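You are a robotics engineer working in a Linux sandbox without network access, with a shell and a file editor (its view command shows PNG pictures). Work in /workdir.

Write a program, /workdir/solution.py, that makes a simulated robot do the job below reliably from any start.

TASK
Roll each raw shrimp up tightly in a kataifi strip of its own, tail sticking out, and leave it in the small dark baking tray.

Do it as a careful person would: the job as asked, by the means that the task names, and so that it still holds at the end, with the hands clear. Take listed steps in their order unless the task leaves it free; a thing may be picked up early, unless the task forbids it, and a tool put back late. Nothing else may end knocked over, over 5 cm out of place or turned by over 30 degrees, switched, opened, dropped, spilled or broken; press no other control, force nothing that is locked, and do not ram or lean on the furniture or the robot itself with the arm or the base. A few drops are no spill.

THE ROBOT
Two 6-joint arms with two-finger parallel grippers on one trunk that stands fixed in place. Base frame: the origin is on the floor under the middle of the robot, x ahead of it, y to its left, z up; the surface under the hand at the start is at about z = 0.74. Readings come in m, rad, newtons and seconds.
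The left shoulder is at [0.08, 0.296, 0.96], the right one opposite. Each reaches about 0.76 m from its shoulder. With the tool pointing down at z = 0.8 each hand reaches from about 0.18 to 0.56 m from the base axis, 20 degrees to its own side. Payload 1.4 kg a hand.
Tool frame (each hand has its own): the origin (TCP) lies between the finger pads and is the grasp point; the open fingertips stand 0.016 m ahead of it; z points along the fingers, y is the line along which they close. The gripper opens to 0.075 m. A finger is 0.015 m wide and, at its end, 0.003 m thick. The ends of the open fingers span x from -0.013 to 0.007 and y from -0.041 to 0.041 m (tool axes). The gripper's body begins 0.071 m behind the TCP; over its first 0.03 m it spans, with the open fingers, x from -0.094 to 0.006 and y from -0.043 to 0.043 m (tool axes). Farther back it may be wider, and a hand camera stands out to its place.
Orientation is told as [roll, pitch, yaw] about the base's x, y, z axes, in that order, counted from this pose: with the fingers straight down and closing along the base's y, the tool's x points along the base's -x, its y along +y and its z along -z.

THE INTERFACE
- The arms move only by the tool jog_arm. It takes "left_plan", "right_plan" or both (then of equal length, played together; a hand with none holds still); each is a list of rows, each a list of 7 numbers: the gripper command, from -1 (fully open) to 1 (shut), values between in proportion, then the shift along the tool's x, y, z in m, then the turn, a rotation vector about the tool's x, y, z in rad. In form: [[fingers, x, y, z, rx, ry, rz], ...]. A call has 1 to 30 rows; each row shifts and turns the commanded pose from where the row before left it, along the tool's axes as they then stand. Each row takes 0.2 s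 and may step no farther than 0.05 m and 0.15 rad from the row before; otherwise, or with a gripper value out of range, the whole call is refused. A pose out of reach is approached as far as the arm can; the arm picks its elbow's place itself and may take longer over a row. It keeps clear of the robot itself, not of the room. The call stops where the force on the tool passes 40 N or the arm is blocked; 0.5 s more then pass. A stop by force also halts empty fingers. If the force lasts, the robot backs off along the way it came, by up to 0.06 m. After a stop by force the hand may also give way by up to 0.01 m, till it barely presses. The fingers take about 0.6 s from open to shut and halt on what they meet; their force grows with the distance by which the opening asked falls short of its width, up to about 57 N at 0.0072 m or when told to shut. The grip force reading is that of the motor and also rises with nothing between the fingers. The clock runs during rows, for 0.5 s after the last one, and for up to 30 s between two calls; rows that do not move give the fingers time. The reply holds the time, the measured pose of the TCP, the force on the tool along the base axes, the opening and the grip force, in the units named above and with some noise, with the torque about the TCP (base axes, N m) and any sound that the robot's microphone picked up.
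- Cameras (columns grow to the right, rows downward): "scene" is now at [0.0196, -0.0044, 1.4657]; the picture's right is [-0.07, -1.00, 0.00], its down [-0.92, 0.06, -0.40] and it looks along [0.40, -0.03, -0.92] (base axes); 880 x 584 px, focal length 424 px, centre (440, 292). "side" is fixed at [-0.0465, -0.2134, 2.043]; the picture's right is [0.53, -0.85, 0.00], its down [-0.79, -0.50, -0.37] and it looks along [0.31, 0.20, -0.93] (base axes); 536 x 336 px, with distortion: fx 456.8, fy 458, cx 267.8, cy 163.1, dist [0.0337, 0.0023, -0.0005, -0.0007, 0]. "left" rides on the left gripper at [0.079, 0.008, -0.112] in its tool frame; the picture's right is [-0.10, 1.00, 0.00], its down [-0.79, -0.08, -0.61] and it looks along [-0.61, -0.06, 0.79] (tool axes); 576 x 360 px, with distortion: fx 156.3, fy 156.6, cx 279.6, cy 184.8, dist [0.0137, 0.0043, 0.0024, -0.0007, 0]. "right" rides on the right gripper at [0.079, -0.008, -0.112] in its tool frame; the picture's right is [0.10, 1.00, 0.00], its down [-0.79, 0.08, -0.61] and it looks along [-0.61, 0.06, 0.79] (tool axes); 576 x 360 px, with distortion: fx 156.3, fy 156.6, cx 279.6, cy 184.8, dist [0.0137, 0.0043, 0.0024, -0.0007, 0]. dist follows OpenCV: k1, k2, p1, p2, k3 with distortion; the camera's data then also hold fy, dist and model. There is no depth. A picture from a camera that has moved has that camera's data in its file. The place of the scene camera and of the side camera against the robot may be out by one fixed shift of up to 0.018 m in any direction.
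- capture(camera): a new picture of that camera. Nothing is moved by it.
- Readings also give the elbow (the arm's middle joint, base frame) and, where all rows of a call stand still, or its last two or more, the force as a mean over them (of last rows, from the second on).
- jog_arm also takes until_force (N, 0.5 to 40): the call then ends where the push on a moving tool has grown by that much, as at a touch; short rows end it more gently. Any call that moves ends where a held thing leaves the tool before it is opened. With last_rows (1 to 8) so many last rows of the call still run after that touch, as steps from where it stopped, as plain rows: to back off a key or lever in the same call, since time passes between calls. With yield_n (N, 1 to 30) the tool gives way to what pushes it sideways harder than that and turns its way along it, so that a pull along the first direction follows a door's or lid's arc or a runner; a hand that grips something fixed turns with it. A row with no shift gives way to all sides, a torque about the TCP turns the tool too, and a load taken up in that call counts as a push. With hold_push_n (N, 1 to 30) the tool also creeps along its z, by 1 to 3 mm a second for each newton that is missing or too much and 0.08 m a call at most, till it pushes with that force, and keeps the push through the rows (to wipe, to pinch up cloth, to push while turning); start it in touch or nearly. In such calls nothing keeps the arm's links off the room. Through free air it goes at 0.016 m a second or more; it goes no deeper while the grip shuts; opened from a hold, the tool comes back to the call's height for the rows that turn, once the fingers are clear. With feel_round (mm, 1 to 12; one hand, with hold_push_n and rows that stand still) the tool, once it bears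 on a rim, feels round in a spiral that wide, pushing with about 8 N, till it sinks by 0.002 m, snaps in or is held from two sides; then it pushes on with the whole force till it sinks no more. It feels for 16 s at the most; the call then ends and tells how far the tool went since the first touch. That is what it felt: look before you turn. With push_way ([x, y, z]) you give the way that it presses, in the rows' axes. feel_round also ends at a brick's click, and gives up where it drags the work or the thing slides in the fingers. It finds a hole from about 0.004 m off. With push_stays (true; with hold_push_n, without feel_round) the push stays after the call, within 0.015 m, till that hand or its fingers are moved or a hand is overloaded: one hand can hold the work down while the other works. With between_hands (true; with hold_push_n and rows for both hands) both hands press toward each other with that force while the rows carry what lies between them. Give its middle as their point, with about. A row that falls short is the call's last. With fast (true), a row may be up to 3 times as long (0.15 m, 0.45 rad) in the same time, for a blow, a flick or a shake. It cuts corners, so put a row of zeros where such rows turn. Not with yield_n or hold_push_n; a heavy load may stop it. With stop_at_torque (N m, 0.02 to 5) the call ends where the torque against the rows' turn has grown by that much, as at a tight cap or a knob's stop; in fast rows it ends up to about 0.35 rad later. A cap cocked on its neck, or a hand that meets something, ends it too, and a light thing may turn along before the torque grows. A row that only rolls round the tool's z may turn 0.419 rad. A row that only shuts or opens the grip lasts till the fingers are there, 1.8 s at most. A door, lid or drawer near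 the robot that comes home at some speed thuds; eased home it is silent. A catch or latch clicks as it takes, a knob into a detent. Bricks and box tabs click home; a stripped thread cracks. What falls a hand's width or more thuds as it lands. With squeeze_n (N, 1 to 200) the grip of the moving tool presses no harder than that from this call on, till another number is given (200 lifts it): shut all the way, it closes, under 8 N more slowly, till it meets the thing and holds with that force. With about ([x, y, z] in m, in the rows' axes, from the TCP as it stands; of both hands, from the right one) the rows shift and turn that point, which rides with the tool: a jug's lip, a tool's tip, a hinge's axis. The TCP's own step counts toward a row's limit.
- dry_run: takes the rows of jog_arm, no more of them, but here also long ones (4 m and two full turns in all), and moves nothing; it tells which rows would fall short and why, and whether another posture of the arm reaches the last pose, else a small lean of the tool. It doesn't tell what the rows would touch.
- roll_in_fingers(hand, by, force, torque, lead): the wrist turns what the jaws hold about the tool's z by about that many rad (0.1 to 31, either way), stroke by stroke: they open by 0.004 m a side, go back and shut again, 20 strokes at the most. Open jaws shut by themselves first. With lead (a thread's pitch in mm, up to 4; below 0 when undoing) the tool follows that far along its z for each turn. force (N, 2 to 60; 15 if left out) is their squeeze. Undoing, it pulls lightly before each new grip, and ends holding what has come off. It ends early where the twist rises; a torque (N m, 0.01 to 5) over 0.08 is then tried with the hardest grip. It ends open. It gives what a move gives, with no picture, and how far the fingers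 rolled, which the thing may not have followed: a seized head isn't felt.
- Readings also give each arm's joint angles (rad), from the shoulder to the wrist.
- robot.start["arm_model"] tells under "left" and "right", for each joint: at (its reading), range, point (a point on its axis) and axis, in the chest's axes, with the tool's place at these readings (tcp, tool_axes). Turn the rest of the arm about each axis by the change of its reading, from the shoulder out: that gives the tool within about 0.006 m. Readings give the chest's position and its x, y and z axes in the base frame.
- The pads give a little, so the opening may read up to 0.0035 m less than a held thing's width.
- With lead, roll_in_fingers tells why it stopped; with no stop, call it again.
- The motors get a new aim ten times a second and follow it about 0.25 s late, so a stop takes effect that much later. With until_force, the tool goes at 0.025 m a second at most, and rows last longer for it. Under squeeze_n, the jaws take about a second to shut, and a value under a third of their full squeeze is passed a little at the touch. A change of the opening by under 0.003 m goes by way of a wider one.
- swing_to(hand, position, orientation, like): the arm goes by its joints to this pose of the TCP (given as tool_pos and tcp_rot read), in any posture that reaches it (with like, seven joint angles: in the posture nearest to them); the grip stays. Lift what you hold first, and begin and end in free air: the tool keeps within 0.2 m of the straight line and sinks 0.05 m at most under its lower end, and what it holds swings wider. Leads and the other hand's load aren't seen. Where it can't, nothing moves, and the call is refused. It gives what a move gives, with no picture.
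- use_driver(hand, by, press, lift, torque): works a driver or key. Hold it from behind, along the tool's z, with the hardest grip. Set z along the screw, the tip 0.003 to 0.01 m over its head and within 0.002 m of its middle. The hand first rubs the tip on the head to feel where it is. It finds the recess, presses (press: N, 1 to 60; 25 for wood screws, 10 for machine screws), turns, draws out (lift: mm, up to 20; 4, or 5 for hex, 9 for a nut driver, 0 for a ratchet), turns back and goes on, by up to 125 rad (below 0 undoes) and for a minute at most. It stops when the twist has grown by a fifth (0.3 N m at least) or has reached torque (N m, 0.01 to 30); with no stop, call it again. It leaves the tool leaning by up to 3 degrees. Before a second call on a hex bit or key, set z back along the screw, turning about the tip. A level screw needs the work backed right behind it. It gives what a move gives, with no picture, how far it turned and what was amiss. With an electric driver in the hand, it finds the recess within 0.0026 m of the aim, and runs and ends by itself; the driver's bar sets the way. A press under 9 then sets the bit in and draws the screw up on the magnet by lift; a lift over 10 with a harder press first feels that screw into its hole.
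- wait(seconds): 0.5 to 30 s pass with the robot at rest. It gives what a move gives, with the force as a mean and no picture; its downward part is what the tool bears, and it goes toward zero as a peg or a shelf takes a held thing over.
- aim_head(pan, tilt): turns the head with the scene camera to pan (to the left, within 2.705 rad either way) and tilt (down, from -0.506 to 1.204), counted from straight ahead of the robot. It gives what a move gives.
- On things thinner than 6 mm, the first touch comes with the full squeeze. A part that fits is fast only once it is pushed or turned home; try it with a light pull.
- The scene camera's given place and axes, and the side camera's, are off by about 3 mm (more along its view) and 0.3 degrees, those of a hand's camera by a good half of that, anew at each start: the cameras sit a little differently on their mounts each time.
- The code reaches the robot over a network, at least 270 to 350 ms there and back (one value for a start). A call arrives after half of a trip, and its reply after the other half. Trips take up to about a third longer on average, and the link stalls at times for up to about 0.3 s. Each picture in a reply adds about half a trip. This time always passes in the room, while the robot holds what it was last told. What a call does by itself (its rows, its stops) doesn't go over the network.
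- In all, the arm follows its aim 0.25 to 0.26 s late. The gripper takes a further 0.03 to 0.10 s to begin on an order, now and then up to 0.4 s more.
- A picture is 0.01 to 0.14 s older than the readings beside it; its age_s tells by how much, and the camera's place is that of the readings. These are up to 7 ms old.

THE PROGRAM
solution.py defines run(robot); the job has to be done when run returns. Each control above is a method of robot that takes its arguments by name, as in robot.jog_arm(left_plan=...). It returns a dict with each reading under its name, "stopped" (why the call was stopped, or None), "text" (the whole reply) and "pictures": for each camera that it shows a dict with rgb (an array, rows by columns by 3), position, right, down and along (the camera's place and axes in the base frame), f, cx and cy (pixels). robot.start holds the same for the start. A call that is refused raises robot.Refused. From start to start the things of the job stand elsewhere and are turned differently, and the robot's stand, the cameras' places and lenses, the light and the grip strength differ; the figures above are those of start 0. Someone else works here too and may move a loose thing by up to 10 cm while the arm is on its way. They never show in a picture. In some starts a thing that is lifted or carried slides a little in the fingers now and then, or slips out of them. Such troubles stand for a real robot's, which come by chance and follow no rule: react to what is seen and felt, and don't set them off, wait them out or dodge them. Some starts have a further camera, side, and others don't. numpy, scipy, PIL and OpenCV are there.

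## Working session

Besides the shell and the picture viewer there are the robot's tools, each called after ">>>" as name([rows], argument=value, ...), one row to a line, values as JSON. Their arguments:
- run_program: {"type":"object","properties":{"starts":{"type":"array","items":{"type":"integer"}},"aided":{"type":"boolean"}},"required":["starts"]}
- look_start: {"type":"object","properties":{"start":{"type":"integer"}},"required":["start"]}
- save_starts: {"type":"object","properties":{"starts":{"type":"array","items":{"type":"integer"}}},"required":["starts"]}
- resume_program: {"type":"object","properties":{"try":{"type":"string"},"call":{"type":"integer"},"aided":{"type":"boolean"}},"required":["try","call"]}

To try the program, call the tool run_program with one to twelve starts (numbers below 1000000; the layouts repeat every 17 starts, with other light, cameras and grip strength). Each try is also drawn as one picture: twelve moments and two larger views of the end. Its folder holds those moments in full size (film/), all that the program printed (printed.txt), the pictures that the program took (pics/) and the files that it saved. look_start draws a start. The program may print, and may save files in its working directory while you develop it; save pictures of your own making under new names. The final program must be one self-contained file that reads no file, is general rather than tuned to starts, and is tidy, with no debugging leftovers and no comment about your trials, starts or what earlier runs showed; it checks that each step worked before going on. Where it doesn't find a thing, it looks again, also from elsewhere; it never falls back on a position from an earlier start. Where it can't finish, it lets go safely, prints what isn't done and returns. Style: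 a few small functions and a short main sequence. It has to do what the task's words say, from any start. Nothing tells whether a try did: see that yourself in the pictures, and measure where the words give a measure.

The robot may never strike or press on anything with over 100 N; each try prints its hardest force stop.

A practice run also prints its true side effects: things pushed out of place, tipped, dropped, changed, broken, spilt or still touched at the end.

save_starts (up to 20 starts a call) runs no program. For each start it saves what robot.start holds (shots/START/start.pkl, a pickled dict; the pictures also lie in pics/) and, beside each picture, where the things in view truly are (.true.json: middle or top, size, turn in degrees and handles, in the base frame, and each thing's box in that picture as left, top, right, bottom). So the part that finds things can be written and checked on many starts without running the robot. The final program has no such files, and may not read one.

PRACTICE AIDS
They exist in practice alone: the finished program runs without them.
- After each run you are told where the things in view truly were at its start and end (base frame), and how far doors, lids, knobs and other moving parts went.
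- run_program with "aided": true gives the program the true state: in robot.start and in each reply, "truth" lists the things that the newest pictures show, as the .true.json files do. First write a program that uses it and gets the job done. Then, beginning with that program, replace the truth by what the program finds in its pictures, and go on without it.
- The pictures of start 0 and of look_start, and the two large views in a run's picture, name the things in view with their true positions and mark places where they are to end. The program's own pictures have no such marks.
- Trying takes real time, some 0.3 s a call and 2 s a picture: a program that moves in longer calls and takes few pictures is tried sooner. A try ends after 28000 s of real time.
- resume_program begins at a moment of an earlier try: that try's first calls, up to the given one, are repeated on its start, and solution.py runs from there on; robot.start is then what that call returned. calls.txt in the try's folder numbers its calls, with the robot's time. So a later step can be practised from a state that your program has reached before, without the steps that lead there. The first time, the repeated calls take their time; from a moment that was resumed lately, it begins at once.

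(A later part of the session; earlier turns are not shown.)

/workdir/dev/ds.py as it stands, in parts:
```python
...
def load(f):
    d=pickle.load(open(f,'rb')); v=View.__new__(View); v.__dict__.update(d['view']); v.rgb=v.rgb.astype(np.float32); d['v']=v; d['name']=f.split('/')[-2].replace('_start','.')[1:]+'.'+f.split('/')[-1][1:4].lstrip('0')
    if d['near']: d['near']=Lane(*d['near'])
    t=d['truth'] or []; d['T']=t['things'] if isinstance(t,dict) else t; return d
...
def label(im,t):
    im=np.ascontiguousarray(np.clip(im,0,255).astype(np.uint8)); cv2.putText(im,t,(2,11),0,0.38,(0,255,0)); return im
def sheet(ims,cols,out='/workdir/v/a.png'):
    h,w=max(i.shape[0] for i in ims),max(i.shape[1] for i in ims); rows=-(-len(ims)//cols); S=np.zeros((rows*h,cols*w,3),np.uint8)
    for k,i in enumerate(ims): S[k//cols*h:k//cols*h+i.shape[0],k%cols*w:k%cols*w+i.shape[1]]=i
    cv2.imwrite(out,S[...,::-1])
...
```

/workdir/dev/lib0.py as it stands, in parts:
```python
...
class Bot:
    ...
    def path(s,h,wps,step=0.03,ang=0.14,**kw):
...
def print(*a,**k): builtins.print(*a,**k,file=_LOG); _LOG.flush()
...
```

>>> run_program(starts=[100,101,102,103,104,105,106,107,108,109,110,111], aided=true)

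```text
start 100: the program ran to its end; ended at 664 s after 380 calls; force stops 0; side effects: none; picture: runs/054_start100/film.png
truly, at the start (base frame, m): small dark baking tray top [0.49, -0.285, 0.744], turned -90.0 degrees; buttered kataifi strip middle [0.424, 0.05, 0.763], its own corners [[0.308, 0.066, 0.761], [0.309, 0.026, 0.761], [0.54, 0.036, 0.763], [0.539, 0.072, 0.763]], 100% lying open; buttered kataifi strip middle [0.427, -0.08, 0.763], its own corners [[0.311, -0.064, 0.761], [0.314, -0.101, 0.761], [0.541, -0.095, 0.763], [0.543, -0.056, 0.763]], 100% lying open; straightened raw shrimp middle [0.409, 0.26, 0.755], turned 48.0 degrees; straightened raw shrimp middle [0.615, 0.235, 0.75], turned 66.0 degrees; blue shrimp dish middle [0.437, 0.282, 0.746], turned -107.0 degrees; pastry board middle [0.457, -0.014, 0.751], turned -88.0 degrees; small dark baking tray middle [0.49, -0.285, 0.747], turned -90.0 degrees
truly, at the end (base frame, m): small dark baking tray top [0.49, -0.284, 0.744], turned -90.0 degrees; buttered kataifi strip middle [0.536, -0.218, 0.762], its own corners [[0.526, -0.22, 0.745], [0.566, -0.22, 0.745], [0.546, -0.221, 0.774], [0.513, -0.212, 0.774]], 24% lying open; buttered kataifi strip middle [0.31, -0.084, 0.751], its own corners [[0.272, -0.067, 0.696], [0.269, -0.104, 0.7], [0.312, -0.108, 0.767], [0.299, -0.084, 0.764]], 41% lying open; straightened raw shrimp middle [0.511, -0.22, 0.759], turned -3.0 degrees; straightened raw shrimp middle [0.291, -0.072, 0.753], turned -80.0 degrees; blue shrimp dish middle [0.437, 0.282, 0.746], turned -107.0 degrees; small dark baking tray middle [0.49, -0.284, 0.747], turned -90.0 degrees; pastry board middle [0.456, -0.014, 0.751], turned -88.0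 degrees
Not done: roll 1, since the strip's end is not to be seen

start 101: the program ran to its end; ended at 681 s after 361 calls; force stops 0; side effects: none; picture: runs/054_start101/film.png
truly, at the start (base frame, m): small dark baking tray top [0.34, -0.285, 0.744], turned -90.0 degrees; buttered kataifi strip middle [0.296, 0.056, 0.763], its own corners [[0.181, 0.077, 0.761], [0.18, 0.037, 0.761], [0.411, 0.038, 0.763], [0.412, 0.073, 0.763]], 100% lying open; buttered kataifi strip middle [0.294, -0.073, 0.763], its own corners [[0.179, -0.053, 0.761], [0.18, -0.09, 0.761], [0.408, -0.094, 0.763], [0.41, -0.055, 0.763]], 100% lying open; straightened raw shrimp middle [0.239, 0.249, 0.755], turned 101.0 degrees; straightened raw shrimp middle [0.442, 0.348, 0.75], turned -69.0 degrees; pastry board middle [0.326, -0.009, 0.751], turned -91.0 degrees; blue shrimp dish middle [0.245, 0.277, 0.746], turned -83.0 degrees; small dark baking tray middle [0.34, -0.285, 0.747], turned -90.0 degrees; recipe leaflet middle [0.6, 0.058, 0.873], turned -89.0 degrees; sealed dough carton middle [0.6, -0.378, 0.765], turned -94.0 degrees
truly, at the end (base frame, m): small dark baking tray top [0.34, -0.286, 0.744], turned -90.0 degrees; buttered kataifi strip middle [0.375, -0.22, 0.76], its own corners [[0.353, -0.235, 0.745], [0.393, -0.239, 0.745], [0.394, -0.208, 0.763], [0.361, -0.207, 0.76]], 22% lying open; buttered kataifi strip middle [0.307, -0.35, 0.76], its own corners [[0.324, -0.339, 0.745], [0.287, -0.343, 0.745], [0.294, -0.356, 0.769], [0.321, -0.36, 0.754]], 22% lying open; straightened raw shrimp middle [0.291, -0.348, 0.762], turned 3.0 degrees; straightened raw shrimp middle [0.354, -0.222, 0.762], turned -1.0 degrees; small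 dark baking tray middle [0.34, -0.286, 0.747], turned -90.0 degrees; blue shrimp dish middle [0.245, 0.277, 0.746], turned -83.0 degrees; sealed dough carton middle [0.6, -0.378, 0.765], turned -94.0 degrees; pastry board middle [0.326, -0.009, 0.751], turned -91.0 degrees; recipe leaflet middle [0.6, 0.058, 0.873], turned -89.0 degrees

start 102: the program ran to its end; ended at 724 s after 373 calls; force stops 0; side effects: none; picture: runs/054_start102/film.png
truly, at the start (base frame, m): small dark baking tray top [0.34, -0.235, 0.744], turned -90.0 degrees; buttered kataifi strip middle [0.333, 0.093, 0.763], its own corners [[0.218, 0.114, 0.761], [0.218, 0.074, 0.761], [0.449, 0.074, 0.763], [0.449, 0.11, 0.763]], 100% lying open; buttered kataifi strip middle [0.331, -0.037, 0.763], its own corners [[0.216, -0.017, 0.761], [0.217, -0.054, 0.761], [0.445, -0.058, 0.763], [0.448, -0.019, 0.763]], 100% lying open; straightened raw shrimp middle [0.297, 0.328, 0.755], turned -34.0 degrees; straightened raw shrimp middle [0.473, 0.328, 0.75], turned -76.0 degrees; pastry board middle [0.363, 0.027, 0.751], turned -91.0 degrees; blue shrimp dish middle [0.289, 0.304, 0.746], turned -83.0 degrees; small dark baking tray middle [0.34, -0.235, 0.747], turned -90.0 degrees; recipe leaflet middle [0.612, 0.05, 0.873], turned -89.0 degrees
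truly, at the end (base frame, m): small dark baking tray top [0.339, -0.237, 0.744], turned -90.0 degrees; buttered kataifi strip middle [0.377, -0.172, 0.76], its own corners [[0.354, -0.185, 0.745], [0.394, -0.188, 0.745], [0.396, -0.158, 0.765], [0.362, -0.163, 0.755]], 22% lying open; buttered kataifi strip middle [0.294, -0.294, 0.761], its own corners [[0.317, -0.302, 0.745], [0.28, -0.306, 0.747], [0.265, -0.287, 0.773], [0.302, -0.282, 0.765]], 25% lying open; straightened raw shrimp middle [0.306, -0.291, 0.758], turned -178.0 degrees; straightened raw shrimp middle [0.355, -0.177, 0.762], turned 3.0 degrees; blue shrimp dish middle [0.289, 0.304, 0.746], turned -83.0 degrees; small dark baking tray middle [0.339, -0.237, 0.747], turned -90.0 degrees; sealed dough carton middle [0.6, -0.328, 0.765], turned -94.0 degrees; pastry board middle [0.363, 0.027, 0.751], turned -91.0 degrees

start 103: the program ran to its end; ended at 775 s after 402 calls; force stops 0; side effects: none; picture: runs/054_start103/film.png
truly, at the start (base frame, m): small dark baking tray top [0.49, -0.285, 0.744], turned -90.0 degrees; buttered kataifi strip middle [0.483, 0.05, 0.763], its own corners [[0.368, 0.068, 0.761], [0.368, 0.028, 0.761], [0.599, 0.034, 0.763], [0.598, 0.07, 0.763]], 100% lying open; buttered kataifi strip middle [0.484, -0.08, 0.763], its own corners [[0.368, -0.062, 0.761], [0.371, -0.099, 0.761], [0.598, -0.097, 0.763], [0.6, -0.058, 0.763]], 100% lying open; straightened raw shrimp middle [0.324, 0.179, 0.75], turned -88.0 degrees; straightened raw shrimp middle [0.537, 0.289, 0.755], turned -134.0 degrees; pastry board middle [0.515, -0.015, 0.751], turned -89.0 degrees; small dark baking tray middle [0.49, -0.285, 0.747], turned -90.0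 degrees; blue shrimp dish middle [0.536, 0.257, 0.746], turned -112.0 degrees
truly, at the end (base frame, m): small dark baking tray top [0.49, -0.286, 0.744], turned -90.0 degrees; buttered kataifi strip middle [0.512, -0.222, 0.761], its own corners [[0.481, -0.23, 0.745], [0.522, -0.232, 0.745], [0.532, -0.218, 0.769], [0.501, -0.218, 0.773]], 25% lying open; buttered kataifi strip middle [0.428, -0.347, 0.76], its own corners [[0.449, -0.332, 0.747], [0.411, -0.332, 0.745], [0.403, -0.355, 0.77], [0.439, -0.359, 0.764]], 20% lying open; straightened raw shrimp middle [0.448, -0.343, 0.761], turned -179.0 degrees; straightened raw shrimp middle [0.536, -0.223, 0.76], turned -174.0 degrees; small dark baking tray middle [0.49, -0.286, 0.747], turned -90.0 degrees; blue shrimp dish middle [0.536, 0.257, 0.746], turned -112.0 degrees

start 104: the program ran to its end; ended at 863 s after 440 calls; force stops 0; side effects: none; picture: runs/054_start104/film.png
truly, at the start (base frame, m): small dark baking tray top [0.49, -0.385, 0.744], turned -90.0 degrees; buttered kataifi strip middle [0.463, -0.051, 0.763], its own corners [[0.349, -0.026, 0.761], [0.347, -0.066, 0.761], [0.577, -0.074, 0.763], [0.579, -0.038, 0.763]], 100% lying open; buttered kataifi strip middle [0.457, -0.181, 0.763], its own corners [[0.342, -0.156, 0.761], [0.342, -0.194, 0.761], [0.569, -0.205, 0.763], [0.573, -0.166, 0.763]], 100% lying open; straightened raw shrimp middle [0.664, 0.167, 0.75], turned -136.0 degrees; straightened raw shrimp middle [0.418, 0.185, 0.755], turned 17.0 degrees; blue shrimp dish middle [0.434, 0.151, 0.746], turned -98.0 degrees; pastry board middle [0.491, -0.117, 0.751], turned -93.0 degrees; small dark baking tray middle [0.49, -0.385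, 0.747], turned -90.0 degrees
truly, at the end (base frame, m): small dark baking tray top [0.489, -0.419, 0.744], turned -96.0 degrees; buttered kataifi strip middle [0.514, -0.367, 0.76], its own corners [[0.522, -0.401, 0.746], [0.56, -0.399, 0.753], [0.533, -0.371, 0.757], [0.503, -0.364, 0.747]], 34% lying open; buttered kataifi strip middle [0.421, -0.479, 0.761], its own corners [[0.439, -0.469, 0.745], [0.401, -0.469, 0.745], [0.396, -0.482, 0.773], [0.43, -0.488, 0.771]], 20% lying open; straightened raw shrimp middle [0.44, -0.478, 0.76], turned 174.0 degrees; straightened raw shrimp middle [0.482, -0.357, 0.756], turned -18.0 degrees; small dark baking tray middle [0.489, -0.419, 0.747], turned -96.0 degrees; blue shrimp dish middle [0.434, 0.151, 0.746], turned -98.0 degrees
Not done: roll 2, since the fingers keep missing the roll

start 105: the program ran to its end; ended at 808 s after 424 calls; force stops 0; side effects: none; picture: runs/054_start105/film.png
truly, at the start (base frame, m): small dark baking tray top [0.39, -0.235, 0.744], turned -90.0 degrees; buttered kataifi strip middle [0.331, 0.101, 0.763], its own corners [[0.218, 0.131, 0.761], [0.214, 0.091, 0.761], [0.445, 0.074, 0.763], [0.448, 0.109, 0.763]], 100% lying open; buttered kataifi strip middle [0.319, -0.028, 0.763], its own corners [[0.206, 0.001, 0.761], [0.204, -0.036, 0.761], [0.431, -0.057, 0.763], [0.437, -0.018, 0.763]], 100% lying open; straightened raw shrimp middle [0.261, 0.316, 0.755], turned 139.0 degrees; straightened raw shrimp middle [0.376, 0.314, 0.755], turned 96.0 degrees; blue shrimp dish middle [0.304, 0.334, 0.746], turned -88.0 degrees; pastry board middle [0.356, 0.033, 0.751], turned -95.0 degrees; small dark baking tray middle [0.39, -0.235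, 0.747], turned -90.0 degrees; recipe leaflet middle [0.666, 0.046, 0.873], turned -91.0 degrees
truly, at the end (base frame, m): small dark baking tray top [0.381, -0.284, 0.744], turned -91.0 degrees; buttered kataifi strip middle [0.331, 0.101, 0.763], its own corners [[0.218, 0.131, 0.761], [0.214, 0.091, 0.761], [0.445, 0.074, 0.763], [0.448, 0.109, 0.763]], 100% lying open; buttered kataifi strip middle [0.388, -0.271, 0.752], its own corners [[0.381, -0.316, 0.745], [0.418, -0.315, 0.745], [0.372, -0.298, 0.748], [0.357, -0.262, 0.745]], 48% lying open; straightened raw shrimp middle [0.27, -0.139, 0.75], turned -179.0 degrees; straightened raw shrimp middle [0.386, -0.261, 0.755], turned 147.0 degrees; blue shrimp dish middle [0.3, 0.334, 0.746], turned -88.0 degrees; small dark baking tray middle [0.381, -0.284, 0.747], turned -91.0 degrees; sealed dough carton middle [0.65, -0.328, 0.765], turned -94.0 degrees; pastry board middle [0.356, 0.033, 0.751], turned -95.0 degrees
Not done: roll 1, since the folded shrimp cannot be lifted
Not done: roll 2, since the fingers keep missing the roll

start 106: the program ran to its end; ended at 696 s after 370 calls; force stops 0; side effects: none; picture: runs/054_start106/film.png
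truly, at the start (base frame, m): small dark baking tray top [0.39, -0.285, 0.744], turned -90.0 degrees; buttered kataifi strip middle [0.345, 0.072, 0.763], its own corners [[0.231, 0.097, 0.761], [0.229, 0.057, 0.761], [0.459, 0.049, 0.763], [0.461, 0.085, 0.763]], 100% lying open; buttered kataifi strip middle [0.338, -0.058, 0.763], its own corners [[0.224, -0.033, 0.761], [0.224, -0.071, 0.761], [0.451, -0.082, 0.763], [0.455, -0.043, 0.763]], 100% lying open; straightened raw shrimp middle [0.513, 0.231, 0.75], turned 90.0 degrees; straightened raw shrimp middle [0.391, 0.283, 0.755], turned -66.0 degrees; pastry board middle [0.372, 0.005, 0.751], turned -93.0 degrees; small dark baking tray middle [0.39, -0.285, 0.747], turned -90.0 degrees; blue shrimp dish middle [0.383, 0.312, 0.746], turned -96.0 degrees; recipe leaflet middle [0.655, 0.033, 0.873], turned -91.0 degrees
truly, at the end (base frame, m): small dark baking tray top [0.388, -0.291, 0.744], turned -89.0 degrees; buttered kataifi strip middle [0.43, -0.228, 0.759], its own corners [[0.412, -0.249, 0.745], [0.452, -0.251, 0.745], [0.448, -0.217, 0.758], [0.415, -0.215, 0.757]], 24% lying open; buttered kataifi strip middle [0.321, -0.36, 0.761], its own corners [[0.35, -0.343, 0.745], [0.313, -0.347, 0.747], [0.286, -0.374, 0.761], [0.324, -0.368, 0.77]], 24% lying open; straightened raw shrimp middle [0.409, -0.23, 0.762], turned -1.0 degrees; straightened raw shrimp middle [0.332, -0.357, 0.763], turned -173.0 degrees; blue shrimp dish middle [0.383, 0.312, 0.746], turned -96.0 degrees; small dark baking tray middle [0.388, -0.291, 0.747], turned -89.0 degrees; sealed dough carton middle [0.65, -0.378, 0.765], turned -94.0 degrees; pastry board middle [0.372, 0.005, 0.751], turned -93.0 degrees

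start 107: the program ran to its end; ended at 838 s after 467 calls; force stops 0; side effects: none; picture: runs/054_start107/film.png
truly, at the start (base frame, m): small dark baking tray top [0.44, -0.335, 0.744], turned -90.0 degrees; buttered kataifi strip middle [0.381, 0.023, 0.763], its own corners [[0.271, 0.061, 0.761], [0.264, 0.022, 0.761], [0.492, -0.013, 0.763], [0.498, 0.023, 0.763]], 100% lying open; buttered kataifi strip middle [0.36, -0.105, 0.763], its own corners [[0.249, -0.067, 0.761], [0.245, -0.104, 0.761], [0.469, -0.142, 0.763], [0.477, -0.104, 0.763]], 100% lying open; straightened raw shrimp middle [0.41, 0.221, 0.755], turned -42.0 degrees; straightened raw shrimp middle [0.53, 0.255, 0.75], turned 73.0 degrees; pastry board middle [0.401, -0.046, 0.751], turned -100.0 degrees; blue shrimp dish middle [0.367, 0.244, 0.746], turned -90.0 degrees; small dark baking tray middle [0.44, -0.335, 0.747], turned -90.0 degrees; recipe leaflet middle [0.713, 0.026, 0.873], turned -89.0 degrees
truly, at the end (base frame, m): small dark baking tray top [0.44, -0.335, 0.744], turned -90.0 degrees; buttered kataifi strip middle [0.485, -0.268, 0.761], its own corners [[0.46, -0.279, 0.745], [0.5, -0.283, 0.746], [0.515, -0.258, 0.774], [0.48, -0.258, 0.767]], 29% lying open; buttered kataifi strip middle [0.377, -0.399, 0.761], its own corners [[0.394, -0.406, 0.745], [0.357, -0.407, 0.745], [0.359, -0.39, 0.772], [0.398, -0.392, 0.767]], 22% lying open; straightened raw shrimp middle [0.469, -0.269, 0.761], turned -3.0 degrees; straightened raw shrimp middle [0.399, -0.399, 0.757], turned 173.0 degrees; blue shrimp dish middle [0.367, 0.244, 0.746], turned -90.0 degrees; small dark baking tray middle [0.44, -0.335, 0.747], turned -90.0 degrees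; pastry board middle [0.401, -0.046, 0.751], turned -100.0 degrees

start 108: the program ran to its end; ended at 887 s after 438 calls; force stops 0; side effects: none; picture: runs/054_start108/film.png
truly, at the start (base frame, m): small dark baking tray top [0.44, -0.335, 0.744], turned -90.0 degrees; buttered kataifi strip middle [0.383, -0.012, 0.763], its own corners [[0.268, 0.004, 0.761], [0.269, -0.036, 0.761], [0.499, -0.025, 0.763], [0.498, 0.011, 0.763]], 100% lying open; buttered kataifi strip middle [0.388, -0.141, 0.763], its own corners [[0.271, -0.127, 0.761], [0.275, -0.164, 0.761], [0.502, -0.156, 0.763], [0.503, -0.117, 0.763]], 100% lying open; straightened raw shrimp middle [0.428, 0.214, 0.755], turned 86.0 degrees; straightened raw shrimp middle [0.466, 0.187, 0.755], turned -100.0 degrees; blue shrimp dish middle [0.402, 0.21, 0.746], turned -97.0 degrees; pastry board middle [0.417, -0.076, 0.751], turned -88.0 degrees; recipe leaflet middle [0.697, 0.074, 0.873], turned -87.0 degrees; small dark baking tray middle [0.44, -0.335, 0.747], turned -90.0 degrees
truly, at the end (base frame, m): small dark baking tray top [0.438, -0.349, 0.744], turned -89.0 degrees; buttered kataifi strip middle [0.457, -0.292, 0.76], its own corners [[0.43, -0.294, 0.745], [0.47, -0.297, 0.745], [0.479, -0.277, 0.755], [0.444, -0.28, 0.761]], 25% lying open; buttered kataifi strip middle [0.414, -0.417, 0.76], its own corners [[0.431, -0.396, 0.745], [0.395, -0.404, 0.745], [0.393, -0.429, 0.77], [0.429, -0.427, 0.765]], 21% lying open; straightened raw shrimp middle [0.389, -0.417, 0.763], turned 8.0 degrees; straightened raw shrimp middle [0.475, -0.288, 0.761], turned -173.0 degrees; blue shrimp dish middle [0.397, 0.212, 0.746], turned -98.0 degrees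; small dark baking tray middle [0.438, -0.349, 0.747], turned -89.0 degrees; pastry board middle [0.417, -0.076, 0.751], turned -88.0 degrees

start 109: the program ran to its end; ended at 689 s after 358 calls; force stops 0; side effects: kw shrimp on the floor; picture: runs/054_start109/film.png
truly, at the start (base frame, m): small dark baking tray top [0.49, -0.385, 0.744], turned -90.0 degrees; buttered kataifi strip middle [0.439, -0.016, 0.763], its own corners [[0.325, 0.013, 0.761], [0.322, -0.027, 0.761], [0.552, -0.042, 0.763], [0.555, -0.006, 0.763]], 100% lying open; buttered kataifi strip middle [0.428, -0.145, 0.763], its own corners [[0.314, -0.117, 0.761], [0.314, -0.154, 0.761], [0.54, -0.172, 0.763], [0.545, -0.134, 0.763]], 100% lying open; straightened raw shrimp middle [0.498, 0.246, 0.756], turned -158.0 degrees; straightened raw shrimp middle [0.368, 0.177, 0.75], turned 135.0 degrees; pastry board middle [0.464, -0.083, 0.751], turned -95.0 degrees; blue shrimp dish middle [0.529, 0.192, 0.746], turned -85.0 degrees; small dark baking tray middle [0.49, -0.385, 0.747], turned -90.0 degrees
truly, at the end (base frame, m): small dark baking tray top [0.49, -0.388, 0.744], turned -90.0 degrees; buttered kataifi strip middle [0.506, -0.326, 0.759], its own corners [[0.472, -0.348, 0.745], [0.512, -0.339, 0.746], [0.537, -0.313, 0.76], [0.503, -0.319, 0.769]], 32% lying open; buttered kataifi strip middle [0.403, -0.462, 0.75], its own corners [[0.335, -0.426, 0.741], [0.305, -0.448, 0.743], [0.46, -0.434, 0.761], [0.487, -0.429, 0.756]], 85% lying open; straightened raw shrimp middle [0.536, -0.323, 0.758], turned -169.0 degrees; straightened raw shrimp middle [0.197, -0.274, 0.009], turned 103.0 degrees; small dark baking tray middle [0.49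, -0.388, 0.747], turned -90.0 degrees; blue shrimp dish middle [0.529, 0.192, 0.746], turned -85.0 degrees; pastry board middle [0.464, -0.083, 0.751], turned -95.0 degrees
Not done: roll 1, since the folded shrimp is not to be seen

start 110: the program ran to its end; ended at 532 s after 313 calls; force stops 0; side effects: kw strip is still touched; picture: runs/054_start110/film.png
truly, at the start (base frame, m): small dark baking tray top [0.39, -0.335, 0.744], turned -90.0 degrees; buttered kataifi strip middle [0.368, -0.009, 0.763], its own corners [[0.252, 0.006, 0.761], [0.253, -0.034, 0.761], [0.484, -0.023, 0.763], [0.483, 0.013, 0.763]], 100% lying open; buttered kataifi strip middle [0.372, -0.139, 0.763], its own corners [[0.256, -0.125, 0.761], [0.259, -0.162, 0.761], [0.487, -0.154, 0.763], [0.487, -0.115, 0.763]], 100% lying open; straightened raw shrimp middle [0.335, 0.216, 0.755], turned 37.0 degrees; straightened raw shrimp middle [0.461, 0.174, 0.75], turned -122.0 degrees; blue shrimp dish middle [0.314, 0.199, 0.746], turned -84.0 degrees; pastry board middle [0.401, -0.073, 0.751], turned -88.0 degrees; recipe leaflet middle [0.656, -0.032, 0.873], turned -88.0 degrees; small dark baking tray middle [0.39, -0.335, 0.747], turned -90.0 degrees
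truly, at the end (base frame, m): small dark baking tray top [0.39, -0.335, 0.744], turned -90.0 degrees; buttered kataifi strip middle [0.301, -0.433, 0.876], its own corners [[0.297, -0.415, 0.768], [0.28, -0.448, 0.763], [0.295, -0.443, 0.978], [0.324, -0.427, 0.986]], 10% lying open; buttered kataifi strip middle [0.327, -0.386, 0.761], its own corners [[0.346, -0.379, 0.745], [0.309, -0.379, 0.745], [0.3, -0.397, 0.767], [0.336, -0.397, 0.766]], 22% lying open; straightened raw shrimp middle [0.467, -0.234, 0.748], turned 179.0 degrees; straightened raw shrimp middle [0.341, -0.382, 0.762], turned 178.0 degrees; blue shrimp dish middle [0.314, 0.199, 0.746], turned -84.0 degrees; small dark baking tray middle [0.39, -0.335, 0.747], turned -90.0 degrees; sealed dough carton middle [0.65, -0.428, 0.765], turned -94.0 degrees; pastry board middle [0.401, -0.073, 0.751], turned -88.0 degrees
Not done: roll 2, since no shrimp is to be seen
Not done: roll 1, since the roll is not to be seen in the tray

start 111: the program ran to its end; ended at 489 s after 336 calls; force stops 0; side effects: none; picture: runs/054_start111/film.png
truly, at the start (base frame, m): small dark baking tray top [0.39, -0.335, 0.744], turned -90.0 degrees; buttered kataifi strip middle [0.373, -0.002, 0.763], its own corners [[0.257, 0.017, 0.761], [0.257, -0.024, 0.761], [0.488, -0.018, 0.763], [0.488, 0.018, 0.763]], 100% lying open; buttered kataifi strip middle [0.374, -0.131, 0.763], its own corners [[0.258, -0.114, 0.761], [0.26, -0.151, 0.761], [0.487, -0.149, 0.763], [0.489, -0.11, 0.763]], 100% lying open; straightened raw shrimp middle [0.265, 0.213, 0.75], turned 89.0 degrees; straightened raw shrimp middle [0.537, 0.231, 0.75], turned 84.0 degrees; pastry board middle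 [0.404, -0.066, 0.751], turned -90.0 degrees; blue shrimp dish middle [0.39, 0.22, 0.746], turned -90.0 degrees; small dark baking tray middle [0.39, -0.335, 0.747], turned -90.0 degrees; recipe leaflet middle [0.656, -0.063, 0.873], turned -91.0 degrees
truly, at the end (base frame, m): small dark baking tray top [0.389, -0.34, 0.744], turned -89.0 degrees; buttered kataifi strip middle [0.373, -0.002, 0.763], its own corners [[0.257, 0.017, 0.761], [0.257, -0.024, 0.761], [0.488, -0.018, 0.763], [0.488, 0.018, 0.763]], 100% lying open; buttered kataifi strip middle [0.323, -0.407, 0.759], its own corners [[0.353, -0.388, 0.745], [0.316, -0.388, 0.745], [0.292, -0.425, 0.763], [0.331, -0.417, 0.761]], 28% lying open; straightened raw shrimp middle [0.228, 0.277, 0.75], turned 71.0 degrees; straightened raw shrimp middle [0.332, -0.404, 0.762], turned -175.0 degrees; blue shrimp dish middle [0.39, 0.22, 0.746], turned -90.0 degrees; small dark baking tray middle [0.389, -0.34, 0.747], turned -89.0 degrees; pastry board middle [0.404, -0.066, 0.751], turned -90.0 degrees; sealed dough carton middle [0.65, -0.428, 0.765], turned -94.0 degrees
Not done: roll 2, since no shrimp is to be seen
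```

```bash
cd /workdir; for s in 100 104 105 109 110 111; do python3 dev/brief.py 054 $s; done
```

```text
100 p p wr a200 r28 L84 fo a124 r28 L93 NONE roll 17 NONE roll 18 NONE roll 19 NONE roll 20 NONE roll 21 NONE shrimp 22 NONE end 24 NONE end 25 NONE end 26 NONE end 27 NONE end 28 STUCK the strip's end is not to be seen p NONE end 33 NONE end 34 NONE end 35 NONE end 36 NONE end 37 NONE end 38 p wr a204 r31 L97 fo a279 r13 L99 pi25 a281 r13 L94 ov a298 r14 L160 le a280 r15 L163 pi25 a285 r15 L158 ov a343 r15 L140 le a348 r12 L142 [348 L142/149 g18 k18 o11] [481 L110/119 g20 k19 o9] [647 L67/71 g20 k23 o17] [790 L27/31 g21 k27 o14] [883 L-2/19 g22 k31 o14]
104 p p p wr a211 r36 L126 fo a289 r19 L127 pi25 a290 r17 L122 ov a340 r18 L133 le a318 r13 L149 [318 L149/155 g16 k17 o-7] [452 L121/126 g21 k15 o-12] [556 L94/96 g18 k18 o2] [677 L61/63 g18 k22 o-0] [808 L23/29 g22 k26 o-2] [869 L2/19 g23 k30 o1] p wr a198 r27 L122 fo a240 r14 L122 pi25 a244 r14 L122 ov a250 r10 L158 le a237 r13 L162 pi25 a236 r14 L158 ov a284 r12 L135 le a301 r14 L142 [301 L142/165 g21 k28 o-14] [442 L118/126 g21 k21 o26] [563 L84/93 g17 k26 o21] MISSED 1 [583 L69/74 g33 k36 o53] [705 L28/34 g21 k49 o38] [w+6 736 L21/45 g24 k48 o42] MISSED 2 [w+5 1031 L29/53 g24 k-41 o43] MISSED 0 [w+23 1031 L28/47 g23 k-40 o46] MISSED 3 [1052 L32/54 g28 k-49 o48] STUCK the fingers keep missing the roll [w-23 1222 L7/19 g21 k-32 o-0]
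105 p p wr a202 r28 L163 fo a193 r22 L163 pi13 a96 r62 L97 pi6 a106 r108 L51 pi8 a108 r101 L51 pi9 a109 r96 L51 STUCK the folded shrimp cannot be lifted p0(w23.6) p0(w23.8) p0(w23.8) p0(w23.6) p p p wr a213 r46 L93 fo a273 r33 L93 pi28 a272 r32 L93 ov a308 r29 L91 le a277 r31 L102 pi27 a287 r26 L100 ov a337 r18 L76 le a297 r23 L92 [297 L92/112 g7 k79 o-32] [285 L80/98 g19 k93 o-32] [w-9 308 L69/80 g13 k99 o-41] MISSED 3 [w+29 288 L64/71 g26 k108 o-59] MISSED 4 [w+12 289 L68/67 g34 k104 o-62] MISSED 3 [w+17 286 L65/65 g51 k108 o-62] STUCK the fingers keep missing the roll
109 p wr a207 r36 L86 fo a134 r71 L73 NONE roll 13 NONE roll 18 NONE roll 19 NONE roll 20 NONE roll 21 NONE roll 22 STUCK the folded shrimp is not to be seen p p p wr a199 r36 L100 fo a285 r24 L100 pi25 a296 r20 L98 ov a302 r21 L161 le a293 r19 L163 pi24 a298 r17 L157 ov a340 r19 L144 le a327 r16 L148 [327 L148/166 g14 k17 o11] [462 L117/161 g24 k17 o17] [576 L88/163 g19 k19 o20] [723 L53/52 g19 k19 o21] [840 L17/23 g24 k23 o26]
110 p p wr a212 r36 L159 fo a290 r19 L159 pi25 a288 r18 L154 ov a339 r19 L140 le a301 r15 L147 [302 L147/153 g16 k23 o-8] [388 L128/132 g20 k23 o-12] [515 L88/94 g25 k33 o-3] [649 L56/59 g22 k34 o-7] [779 L16/22 g25 k41 o-8] p STUCK no shrimp is to be seen NONE roll 41 NONE roll 43 NONE roll 45 NONE roll 47 NONE roll 50 NONE roll 52 NONE roll 54 NONE roll 56 NONE roll 59 NONE roll 61 NONE roll 63 NONE roll 65 STUCK the roll is not to be seen in the tray
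111 p wr a214 r33 L157 fo a292 r18 L157 pi25 a292 r18 L153 ov a343 r21 L139 le a325 r14 L146 [325 L146/148 g15 k19 o-27] [435 L115/115 g24 k25 o-20] [555 L87/89 g17 k25 o-21] [692 L53/57 g17 k27 o-23] [810 L17/24 g21 k32 o-25] STOP left  ["w 15 (row 15: the arm would meet the robot's bo STOP left  ["w 2 (row 2: the arm would meet the robot's body STOP left  ["w 2 (row 2: the arm would meet the robot's body STOP left  ["w 2 (row 2: the arm would meet the robot's body STOP left  ["w 1 (row 1: the arm would meet the robot's body STOP left  ["w 1 (row 1: the arm would meet the robot's body STOP left  ["w 2 (row 2: the arm would meet the robot's body STOP left  ["w 1 (row 1: the arm would meet the robot's body STOP left  ["w 2 (row 2: the arm would meet the robot's body STOP left  ["w 2 (row 2: the arm would meet the robot's body STOP left  ["w 1 (row 1: the arm would meet the robot's body STOP left  ["w 1 (row 1: the arm would meet the robot's body STOP left  ["w 1 (row 1: the arm would meet the robot's body STOP left  ["w 2 (row 2: the arm would meet the robot's body STOP left  ["w 2 (row 2: the arm would meet the robot's body STOP left  ["w 2 (row 2: the arm would meet the robot's body STOP left  ["w 2 (row 2: the arm would meet the robot's body STOP left  ["w 2 (row 2: the arm would meet the robot's body STOP left  ["w 1 (row 1: the arm would meet the robot's body STOP left  ["w 1 (row 1: the arm would meet the robot's body STOP left  ["w 2 (row 2: the arm would meet the robot's body STOP left  ["w 2 (row 2: the arm would meet the robot's body STOP left  ["w 2 (row 2: the arm would meet the robot's body STOP left  ["w 2 (row 2: the arm would meet the robot's body STOP left  ["w 2 (row 2: the arm would meet the robot's body STOP left  ["w 1 (row 1: the arm would meet the robot's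 body STOP left  ["w 1 (row 1: the arm would meet the robot's body STOP left  ["w 2 (row 2: the arm would meet the robot's body STOP left  ["w 2 (row 2: the arm would meet the robot's body STOP left  ["w 2 (row 2: the arm would meet the robot's body STOP left  ["w 2 (row 2: the arm would meet the robot's body STOP left  ["w 2 (row 2: the arm would meet the robot's body STOP left  ["w 1 (row 1: the arm would meet the robot's body STOP left  ["w 1 (row 1: the arm would meet the robot's body STOP left  ["w 2 (row 2: the arm would meet the robot's body STOP left  ["w 2 (row 2: the arm would meet the robot's body STOP left  ["w 2 (row 2: the arm would meet the robot's body STOP left  ["w 2 (row 2: the arm would meet the robot's body STOP left  ["w 1 (row 1: the arm would meet the robot's body STOP left  ["w 1 (row 1: the arm would meet the robot's body STOP left  ["w 1 (row 1: the arm would meet the robot's body STUCK no shrimp is to be seen [810 L17/17 g21 k32 o-25] STOP left  ["w 1 (row 1: the arm would meet the robot's body STOP left  ["w 1 (row 1: the arm would meet the robot's body STOP left  ["w 1 (row 1: the arm would meet the robot's body STOP left  ["w 1 (row 1: the arm would meet the robot's body
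```

```bash
cd /workdir; sed -n 3,22p runs/054_start100/log.txt | cut -c1-170; echo; sed -n 3,32p runs/054_start105/log.txt | cut -c1-170
```

```text
draw right by 107 W1.8 [92. 30.  5.]
drawn [105.  -1.]
lane [[-8.0, -2.0, 1.0], [155.0, -2.0, -84.0]] t117
pick left [65. 10. 10.] floor -4.2 z11.3 w20.1 w20.1
z2.3 F3 s9,6,14.0 n182 | z48.6 F-3 s14,3,12.0 n182
laid [62.  0.] w75 tip70,60 s56,-8,12 y1 a80 r63 o1 L100,0,-84
pick right [95.  0. 10.] floor -1.0 z5.4 w20.7 w20.7
z0.5 F2 s5,4,18.0 n182 | z49.9 F-0 s7,3,12.0 n182
laid [70.  1.] w75 tip69,62 s62,2,12 y0 a81 r69 o-3 L93,-4,-84
again [ 3. -1.] -3.0
pinch floor -1.5
held right -5 5 over0 W4.8 w5 tip11,2 s61,-1,12 y0 a84 r64 o-0 L93,-4,-84
wrapped 40 W1.8 S-3 w2 tip86,42 s69,-2,12 y0 a200 r28 o-5 L84,-3,-84
folded w75 tip70,59 s61,-1,12 y0 a124 r28 o6 L93,-4,-84
NONE roll 17
NONE roll 18
NONE roll 19
NONE roll 20
NONE roll 21
NONE shrimp 22

lane [[3.0, 4.0, 1.0], [233.0, 8.0, -1.0]] t86
pick left [-40.   0. -10.] floor 6.4 z8.3 w20.3 w20.3
z3.8 F4 s-6,-3,12.0 n230 | z50.4 F-1 s-9,3,13.0 n230
laid [77. -7.] w75 tip74,62 s82,-4,13 y0 a81 r77 o7 L154,12,-1
pick right [84.  0. 10.] floor -1.0 z5.4 w20.8 w20.8
z-1.2 F-0 s-5,-10,17.0 n230 | z49.6 F-2 s-3,-10,13.0 n230
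laid [67.  4.] w75 tip68,61 s71,13,13 y0 a80 r67 o-6 L164,-2,-1
again [-0.  3.] 0.0
pinch floor -1.4
held right -5 5 over0 W1.6 w2 tip10,3 s70,12,13 y0 a81 r61 o-5 L164,-2,-1
wrapped 40 W1.1 S3 w1 tip79,42 s71,12,13 y0 a202 r28 o-2 L163,-3,-1
folded w75 tip66,62 s71,12,13 y0 a193 r22 o8 L163,-3,-1
tray floor -2.4
carry right [-15.   0.   0.  42.  10.] floor 0.1
pinched w13 tip9,13 s74,28,19 y46 a96 r62 o-24 L97,-39,-1
pinched w6 tip4,7 s111,113,-12 y-86 a106 r108 o-106 L51,-119,-1
pinched w8 tip4,8 s104,113,-12 y-86 a108 r101 o-106 L51,-119,-1
pinched w9 tip4,8 s98,111,-12 y-86 a109 r96 o-106 L51,-119,-1
STUCK the folded shrimp cannot be lifted
lane [[24.0, 10.0, 18.0], [173.0, 8.0, -1.0]] t298
pick left [-87.   0.  10.] floor 0.3 z6.6 w23.6 w0.0
pick left [-88.   0.  10.] floor -0.1 z6.3 w23.8 w0.0
pick left [93.  0. 10.] floor 0.6 z7.3 w23.8 w0.0
pick left [93.  0. 10.] floor 0.3 z7.7 w23.6 w0.0
pick left [-88.   0.  10.] floor -0.2 z7.3 w24.1 w20.6
z2.5 F11 s-8,-1,13.0 n151 | z50.3 F-1 s-13,9,10.0 n150
laid [ 71. -12.] w75 tip64,63 s76,-12,10 y0 a98 r58 o17 L92,16,-1
pick right [83.  0. 10.] floor -1.0 z5.0 w20.6 w20.6
z-0.3 F1 s-4,-10,16.0 n150 | z50.0 F-2 s-6,-11,10.0 n150
laid [71. 13.] w75 tip67,62 s72,24,10 y0 a98 r56 o-5 L93,-7,-1
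```

```bash
cd /workdir; cat > dev/ft2.py <<'EOF'
import re,sys,glob
R=[]
for p in sys.argv[1:]:
  for run in sorted(glob.glob('/workdir/runs/%s_start*'%p)):
    c={}
    for l in open(run+'/log.txt'):
        m=re.search(r'^(laid|held|wrapped|folded)(.*) w(\d+) tip(-?\d+),(-?\d+) s(-?\d+),(-?\d+),(-?\d+) y(-?\d+) a(\d+) r(\d+) o(-?\d+) L(-?\d+)',l)
        if l.startswith('pinch floor'): c['fl']=float(l.split()[-1])
        if not m: continue
        c[m[1]]=m
        if m[1]=='folded' and 'laid' in c and ' -5 ' in c['held'][2]:
            la,h,w,f=(c[k] for k in ('laid','held','wrapped','folded')); W=lambda m:float(re.search(r'W([\d.]+)',m[2])[1])
            seen=re.search(r'\[\s*(-?\d+)',la[2])
            R.append((int(f[10]),'%s.%s %s seen%s r%s>%s W%.1f>%.1f tip-s%d,%d roll%+d wr a%s r%s o%s fo a%s r%s o%s'%(p[1:],run.split('start')[-1],h[2][1],seen and seen[1],la[11],h[11],W(h),W(w),int(h[6])-int(h[4]),int(w[4])-int(w[6]),int(w[6])-int(h[6]),w[10],w[11],w[12],f[10],f[11],f[12])))
R.sort(); print(len(R))
for a,s in R:
    if a<262 or '054' in sys.argv and s.startswith('54'): print(s)
EOF
python3 dev/ft2.py 052 053 054
```

```text
71
54.103 l seen72 r73>66 W1.6>1.4 tip-s58,18 roll+1 wr a215 r35 o5 fo a91 r60 o1
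54.100 r seen70 r69>64 W4.8>1.8 tip-s50,17 roll+8 wr a200 r28 o-5 fo a124 r28 o6
54.109 r seen71 r71>69 W1.7>1.3 tip-s65,13 roll+0 wr a207 r36 o2 fo a134 r71 o-3
52.79 l seen67 r68>63 W2.0>1.3 tip-s52,12 roll+4 wr a176 r28 o-5 fo a168 r27 o-2
53.67 l seen71 r71>64 W1.6>0.0 tip-s64,-1 roll+15 wr a199 r33 o10 fo a186 r55 o8
54.105 r seen67 r67>61 W1.6>1.1 tip-s60,8 roll+1 wr a202 r28 o-2 fo a193 r22 o8
52.77 l seen64 r67>61 W1.6>1.6 tip-s61,6 roll+0 wr a190 r27 o-0 fo a227 r16 o2
52.70 r seen68 r68>62 W2.9>2.1 tip-s67,4 roll+2 wr a212 r31 o1 fo a229 r20 o6
53.18 l seen70 r72>65 W1.9>1.3 tip-s57,20 roll+1 wr a218 r37 o-5 fo a229 r17 o-4
52.74 r seen67 r68>67 W1.7>0.4 tip-s55,13 roll+1 wr a178 r28 o10 fo a232 r23 o7
52.70 r seen65 r65>60 W2.3>1.9 tip-s66,-2 roll+0 wr a202 r28 o11 fo a238 r14 o10
52.77 r seen64 r66>60 W2.4>2.0 tip-s59,8 roll-1 wr a210 r23 o-1 fo a239 r15 o-4
52.79 r seen64 r66>60 W2.5>2.0 tip-s50,14 roll+1 wr a188 r28 o-1 fo a239 r15 o1
54.104 r seen67 r68>61 W2.5>2.3 tip-s66,3 roll+0 wr a198 r27 o8 fo a240 r14 o14
52.69 l seen65 r66>62 W2.0>1.9 tip-s64,1 roll+0 wr a202 r23 o2 fo a242 r16 o1
52.73 r seen69 r72>68 W2.7>2.0 tip-s52,18 roll+1 wr a191 r30 o5 fo a245 r21 o7
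54.101 r seen69 r70>68 W2.7>2.1 tip-s71,0 roll+0 wr a191 r34 o6 fo a245 r24 o6
52.76 r seen65 r67>62 W2.2>2.0 tip-s54,12 roll+1 wr a201 r27 o5 fo a254 r17 o7
53.47 l seen70 r71>66 W1.9>1.9 tip-s72,5 roll+0 wr a211 r30 o4 fo a254 r18 o2
52.80 l seen64 r66>59 W1.8>1.8 tip-s67,0 roll+0 wr a206 r30 o-4 fo a258 r17 o-3
54.106 r seen70 r71>69 W2.2>2.0 tip-s73,2 roll+0 wr a196 r31 o6 fo a266 r20 o13
54.103 r seen72 r71>71 W2.1>1.6 tip-s58,21 roll+0 wr a198 r33 o9 fo a267 r22 o10
54.101 l seen70 r72>68 W2.3>2.1 tip-s76,-1 roll+0 wr a192 r27 o1 fo a270 r24 o-1
54.108 r seen68 r68>63 W1.8>1.5 tip-s67,5 roll+0 wr a209 r37 o1 fo a271 r20 o-1
54.105 r seen71 r57>56 W5.3>5.0 tip-s56,19 roll+0 wr a213 r46 o7 fo a273 r33 o17
54.107 r seen67 r69>64 W1.9>1.5 tip-s61,8 roll+1 wr a199 r34 o7 fo a274 r20 o2
54.100 l seen70 r70>65 W1.5>1.5 tip-s51,22 roll+1 wr a204 r31 o-2 fo a279 r13 o3
54.102 l seen72 r74>64 W3.1>2.7 tip-s68,9 roll+3 wr a212 r38 o-2 fo a279 r21 o1
54.103 l seen72 r73>50 W3.1>3.0 tip-s45,23 roll+9 wr a215 r48 o5 fo a279 r28 o0
54.106 l seen72 r72>67 W2.0>2.0 tip-s73,5 roll+2 wr a204 r30 o-2 fo a280 r24 o-3
54.108 r seen68 r69>65 W2.0>1.5 tip-s68,4 roll+0 wr a215 r26 o14 fo a280 r17 o10
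54.102 r seen67 r69>67 W2.0>1.9 tip-s63,5 roll+1 wr a199 r30 o-0 fo a282 r15 o4
54.107 r seen70 r69>63 W2.0>1.9 tip-s58,14 roll+2 wr a211 r36 o8 fo a284 r19 o9
54.109 r seen72 r74>68 W2.3>2.1 tip-s66,11 roll+0 wr a199 r36 o6 fo a285 r24 o1
54.104 r seen70 r69>64 W2.5>2.3 tip-s66,8 roll+1 wr a211 r36 o3 fo a289 r19 o5
54.110 r seen71 r72>66 W2.0>1.8 tip-s65,12 roll+1 wr a212 r36 o1 fo a290 r19 o6
54.111 r seen74 r73>73 W2.0>2.0 tip-s64,19 roll+0 wr a214 r33 o3 fo a292 r18 o8
```

```bash
cd /workdir; sed -n 3,14p runs/054_start109/log.txt | cut -c1-150; sed -n 14,24p runs/054_start109/log.txt | cut -c1-110; echo; grep -n -A8 "^t3\|^t4" runs/054_start110/log.txt | cut -c1-150 | head -12; echo; grep -A3 "^t3\|^t4" runs/054_start111/log.txt | cut -c1-200 | head -5; grep -B4 -A3 -m1 STOP runs/054_start111/calls.log | cut -c1-170
```

```text
draw right by 115 W1.9 [86. 30.  5.]
drawn [111.   1.]
lane [[5.0, -2.0, 1.0], [163.0, -5.0, -89.0]] t111
pick left [-45.   0.  15.] floor -7.3 z6.1 w21.1 w21.1
z0.5 F-0 s-6,1,13.0 n181 | z50.7 F-1 s-6,0,13.0 n181
laid [71.  3.] w75 tip70,63 s78,-4,13 y0 a80 r71 o-2 L86,-6,-89
again [4. 2.] 3.0
pinch floor -0.9
held right -5 5 over0 W1.7 w2 tip10,2 s75,-1,13 y0 a83 r69 o-2 L86,-6,-89
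wrapped 40 W1.3 S0 w1 tip88,42 s75,-1,12 y0 a207 r36 o2 L86,-6,-89
folded w75 tip72,60 s87,0,12 y3 a134 r71 o-3 L73,-6,-89
NONE roll 13
NONE roll 13
tray floor 4.1
carry right [-15. -15.   0.  42.  10.] floor -0.3
NONE roll 18
NONE roll 19
NONE roll 20
NONE roll 21
NONE roll 22
STUCK the folded shrimp is not to be seen
draw right by 113 W1.9 [85. 30.  5.]
drawn [107.  -1.]

34:t364
35-lane [[5.0, -2.0, 1.0], [236.0, -1.0, -1.0]] t371
36-pick left [35.  0. 10.] floor 0.1 z7.3 w20.7 w20.7
37-z0.3 F1 s-3,4,16.0 n231 | z49.0 F-0 s-2,3,13.0 n231
38-laid [67.  4.] w75 tip68,60 s70,-0,13 y0 a80 r70 o-1 L163,0,-1
39-again [-8. -1.] -3.0
40-pinch floor 1.7
41-again [-4. 24.] -6.0
42-STUCK no shrimp is to be seen

t334
lane [[1.0, 5.0, 1.0], [232.0, 9.0, -1.0]] t341
STOP left  ["w 15 (row 15: the arm would meet the robot's body; short by 0.004 m and 0.105 rad)"]
STOP left  ["w 2 (row 2: the arm would meet the robot's body; short by 0.004 m and 0.105 rad)"]
333.6 r n13 [ 331.  -409.2  791.5] [ 1. -0. 35.] q [-30.   6. 149.  -3.  70. -24.] F [ 3. -1. -1.] w69.0 [-20.   3. -30.] 
336.3 r n5 [ 333.8 -410.8  832.8] [ 2. -0. 35.] q [-30.  -2. 144.   9.  70. -24.] F [ 3. -1. -1.] w69.0 [-23.   5. -71.] 
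340.1 r n15 [ 309.  -398.1  980.2] [-0.  0. -0.] q [-19.  11.  89.  82.  88. -17.] F [-4.  1. -2.] w69.0 
349.7 l n19 [267.4 242.  803.5] [85.  0. 10.] q [ 17.  -4. 146.  36. 100. 104.] F [ 1. -0.  0.] w75.0 [-33.  55. -53.] 
354.6 l n30 [208.9 270.7 809.8] [12. -3. -1.] q [ 12.  -8. 149.  37.  92.  25.] F [-2.  1. -1.] w75.0 [ 26.  26. -60.] STOP
356.9 l n24 [209.1 270.8 809.8] [11. -3. -1.] q [ 12.  -8. 149.  37.  92.  25.] F [-1. -1. -0.] w75.0 [ 26.  26. -60.] STOP
359.2 l n24 [209.2 270.6 809.9] [11. -3. -1.] q [ 12.  -8. 149.  37.  92.  25.] F [-2. -0.  0.] w75.0 [ 26.  26. -60.] STOP
361.5 l n25 [209.2 270.6 809.9] [11. -3. -1.] q [ 12.  -8. 149.  37.  92.  25.] F [-1. -0.  0.] w75.0 [ 26.  26. -60.] STOP
```

```bash
cd /workdir/dev; ls ../runs/054_start109/ | grep pkl | sed -n 8,18p | tr '\n' ' '; echo; ls ../runs/054_start110/ | grep pkl | sed -n 26,36p | tr '\n' ' '; echo; ls ../runs/054_start103/ | grep pkl | tr '\n' ' ' | cut -c1-900; echo; grep -n "^held\|^folded\|^again\|^laid" ../runs/054_start103/log.txt | cut -c1-100
```

```text
d008_shrimp.pkl d009_shrimp.pkl d010_end.pkl d011_shrimp.pkl d012_end.pkl d013_roll.pkl d014_roll.pkl d015_scene.pkl d016_wall.pkl d017_wall.pkl d018_roll.pkl 
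d026_roll.pkl d028_scene.pkl d029_scene.pkl d030_shrimp.pkl d031_shrimp.pkl d032_end.pkl d033_shrimp.pkl d034_end.pkl d035_shrimp.pkl d036_scene.pkl d037_scene.pkl 
d001_scene.pkl d002_scene.pkl d003_scene.pkl d004_end.pkl d005_scene.pkl d006_end.pkl d007_scene.pkl d008_shrimp.pkl d009_shrimp.pkl d010_end.pkl d011_shrimp.pkl d012_end.pkl d013_roll.pkl d014_scene.pkl d015_wall.pkl d016_wall.pkl d017_roll.pkl d018_wall.pkl d019_roll.pkl d020_wall.pkl d021_roll.pkl d022_wall.pkl d023_roll.pkl d024_wall.pkl d025_roll.pkl d026_wall.pkl d027_roll.pkl d028_wall.pkl d029_roll.pkl d031_scene.pkl d032_end.pkl d033_scene.pkl d034_end.pkl d035_scene.pkl d036_shrimp.pkl d037_shrimp.pkl d038_end.pkl d039_shrimp.pkl d040_end.pkl d041_roll.pkl d042_shrimp.pkl d043_end.pkl d044_roll.pkl d045_scene.pkl d046_wall.pkl d047_wall.pkl d048_roll.pkl d049_roll.pkl d050_wall.pkl d051_roll.pkl d052_wall.pkl d053_roll.pkl d054_wall.pkl d055_roll.pkl d056_wall.pkl d057_roll.pkl d058_wall.pkl d059_roll.pkl d061_wall.pkl d062_roll.pkl d063_scene.pkl 

8:laid [72. -1.] w75 tip70,61 s69,-0,12 y0 a81 r71 o3 L152,8,-18
9:again [-2. -3.] 0.0
11:held right -5 15 over0 W2.1 w2 tip8,5 s66,2,12 y0 a82 r71 o3 L152,8,-18
13:folded w75 tip72,59 s66,2,12 y0 a267 r22 o10 L152,8,-18
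43:laid [72.  2.] w75 tip69,62 s66,6,13 y4 a81 r73 o-3 L152,-2,-18
44:again [ 4. -0.] 3.0
46:held left -5 10 over0 W1.6 w2 tip9,3 s67,11,13 y4 a84 r66 o-2 L152,-2,-18
48:folded w75 tip69,61 s69,11,13 y6 a91 r60 o1 L151,-2,-18
49:again [6. 1.] 3.0
51:held left -5 10 over0 W3.1 w3 tip10,3 s55,8,13 y6 a96 r50 o-0 L151,-2,-18
53:folded w75 tip72,61 s56,8,12 y6 a279 r28 o0 L150,-2,-18
```

```bash
cd /workdir/dev; cat > /tmp/p1.py <<'EOF'
import sys; sys.path.insert(0,'/workdir/dev')
from ds import *
ims=[]
for s,n in ((109,13),(109,14),(110,35),(103,41),(100,17),(105,None)):
    fs=[f for f in sorted(glob.glob('/workdir/runs/054_start%d/d*.pkl'%s)) if (n and '/d%03d'%n in f) or (not n and 'roll' in f)]
    d=load(fs[0]); im=d['v'].rgb[150:330,160:400]*1.3
    ims.append(label(cv2.resize(im,None,fx=1.8,fy=1.8,interpolation=cv2.INTER_CUBIC),d['name']))
sheet(ims,3)
EOF
python3 /tmp/p1.py
```

```text
(no output)
```

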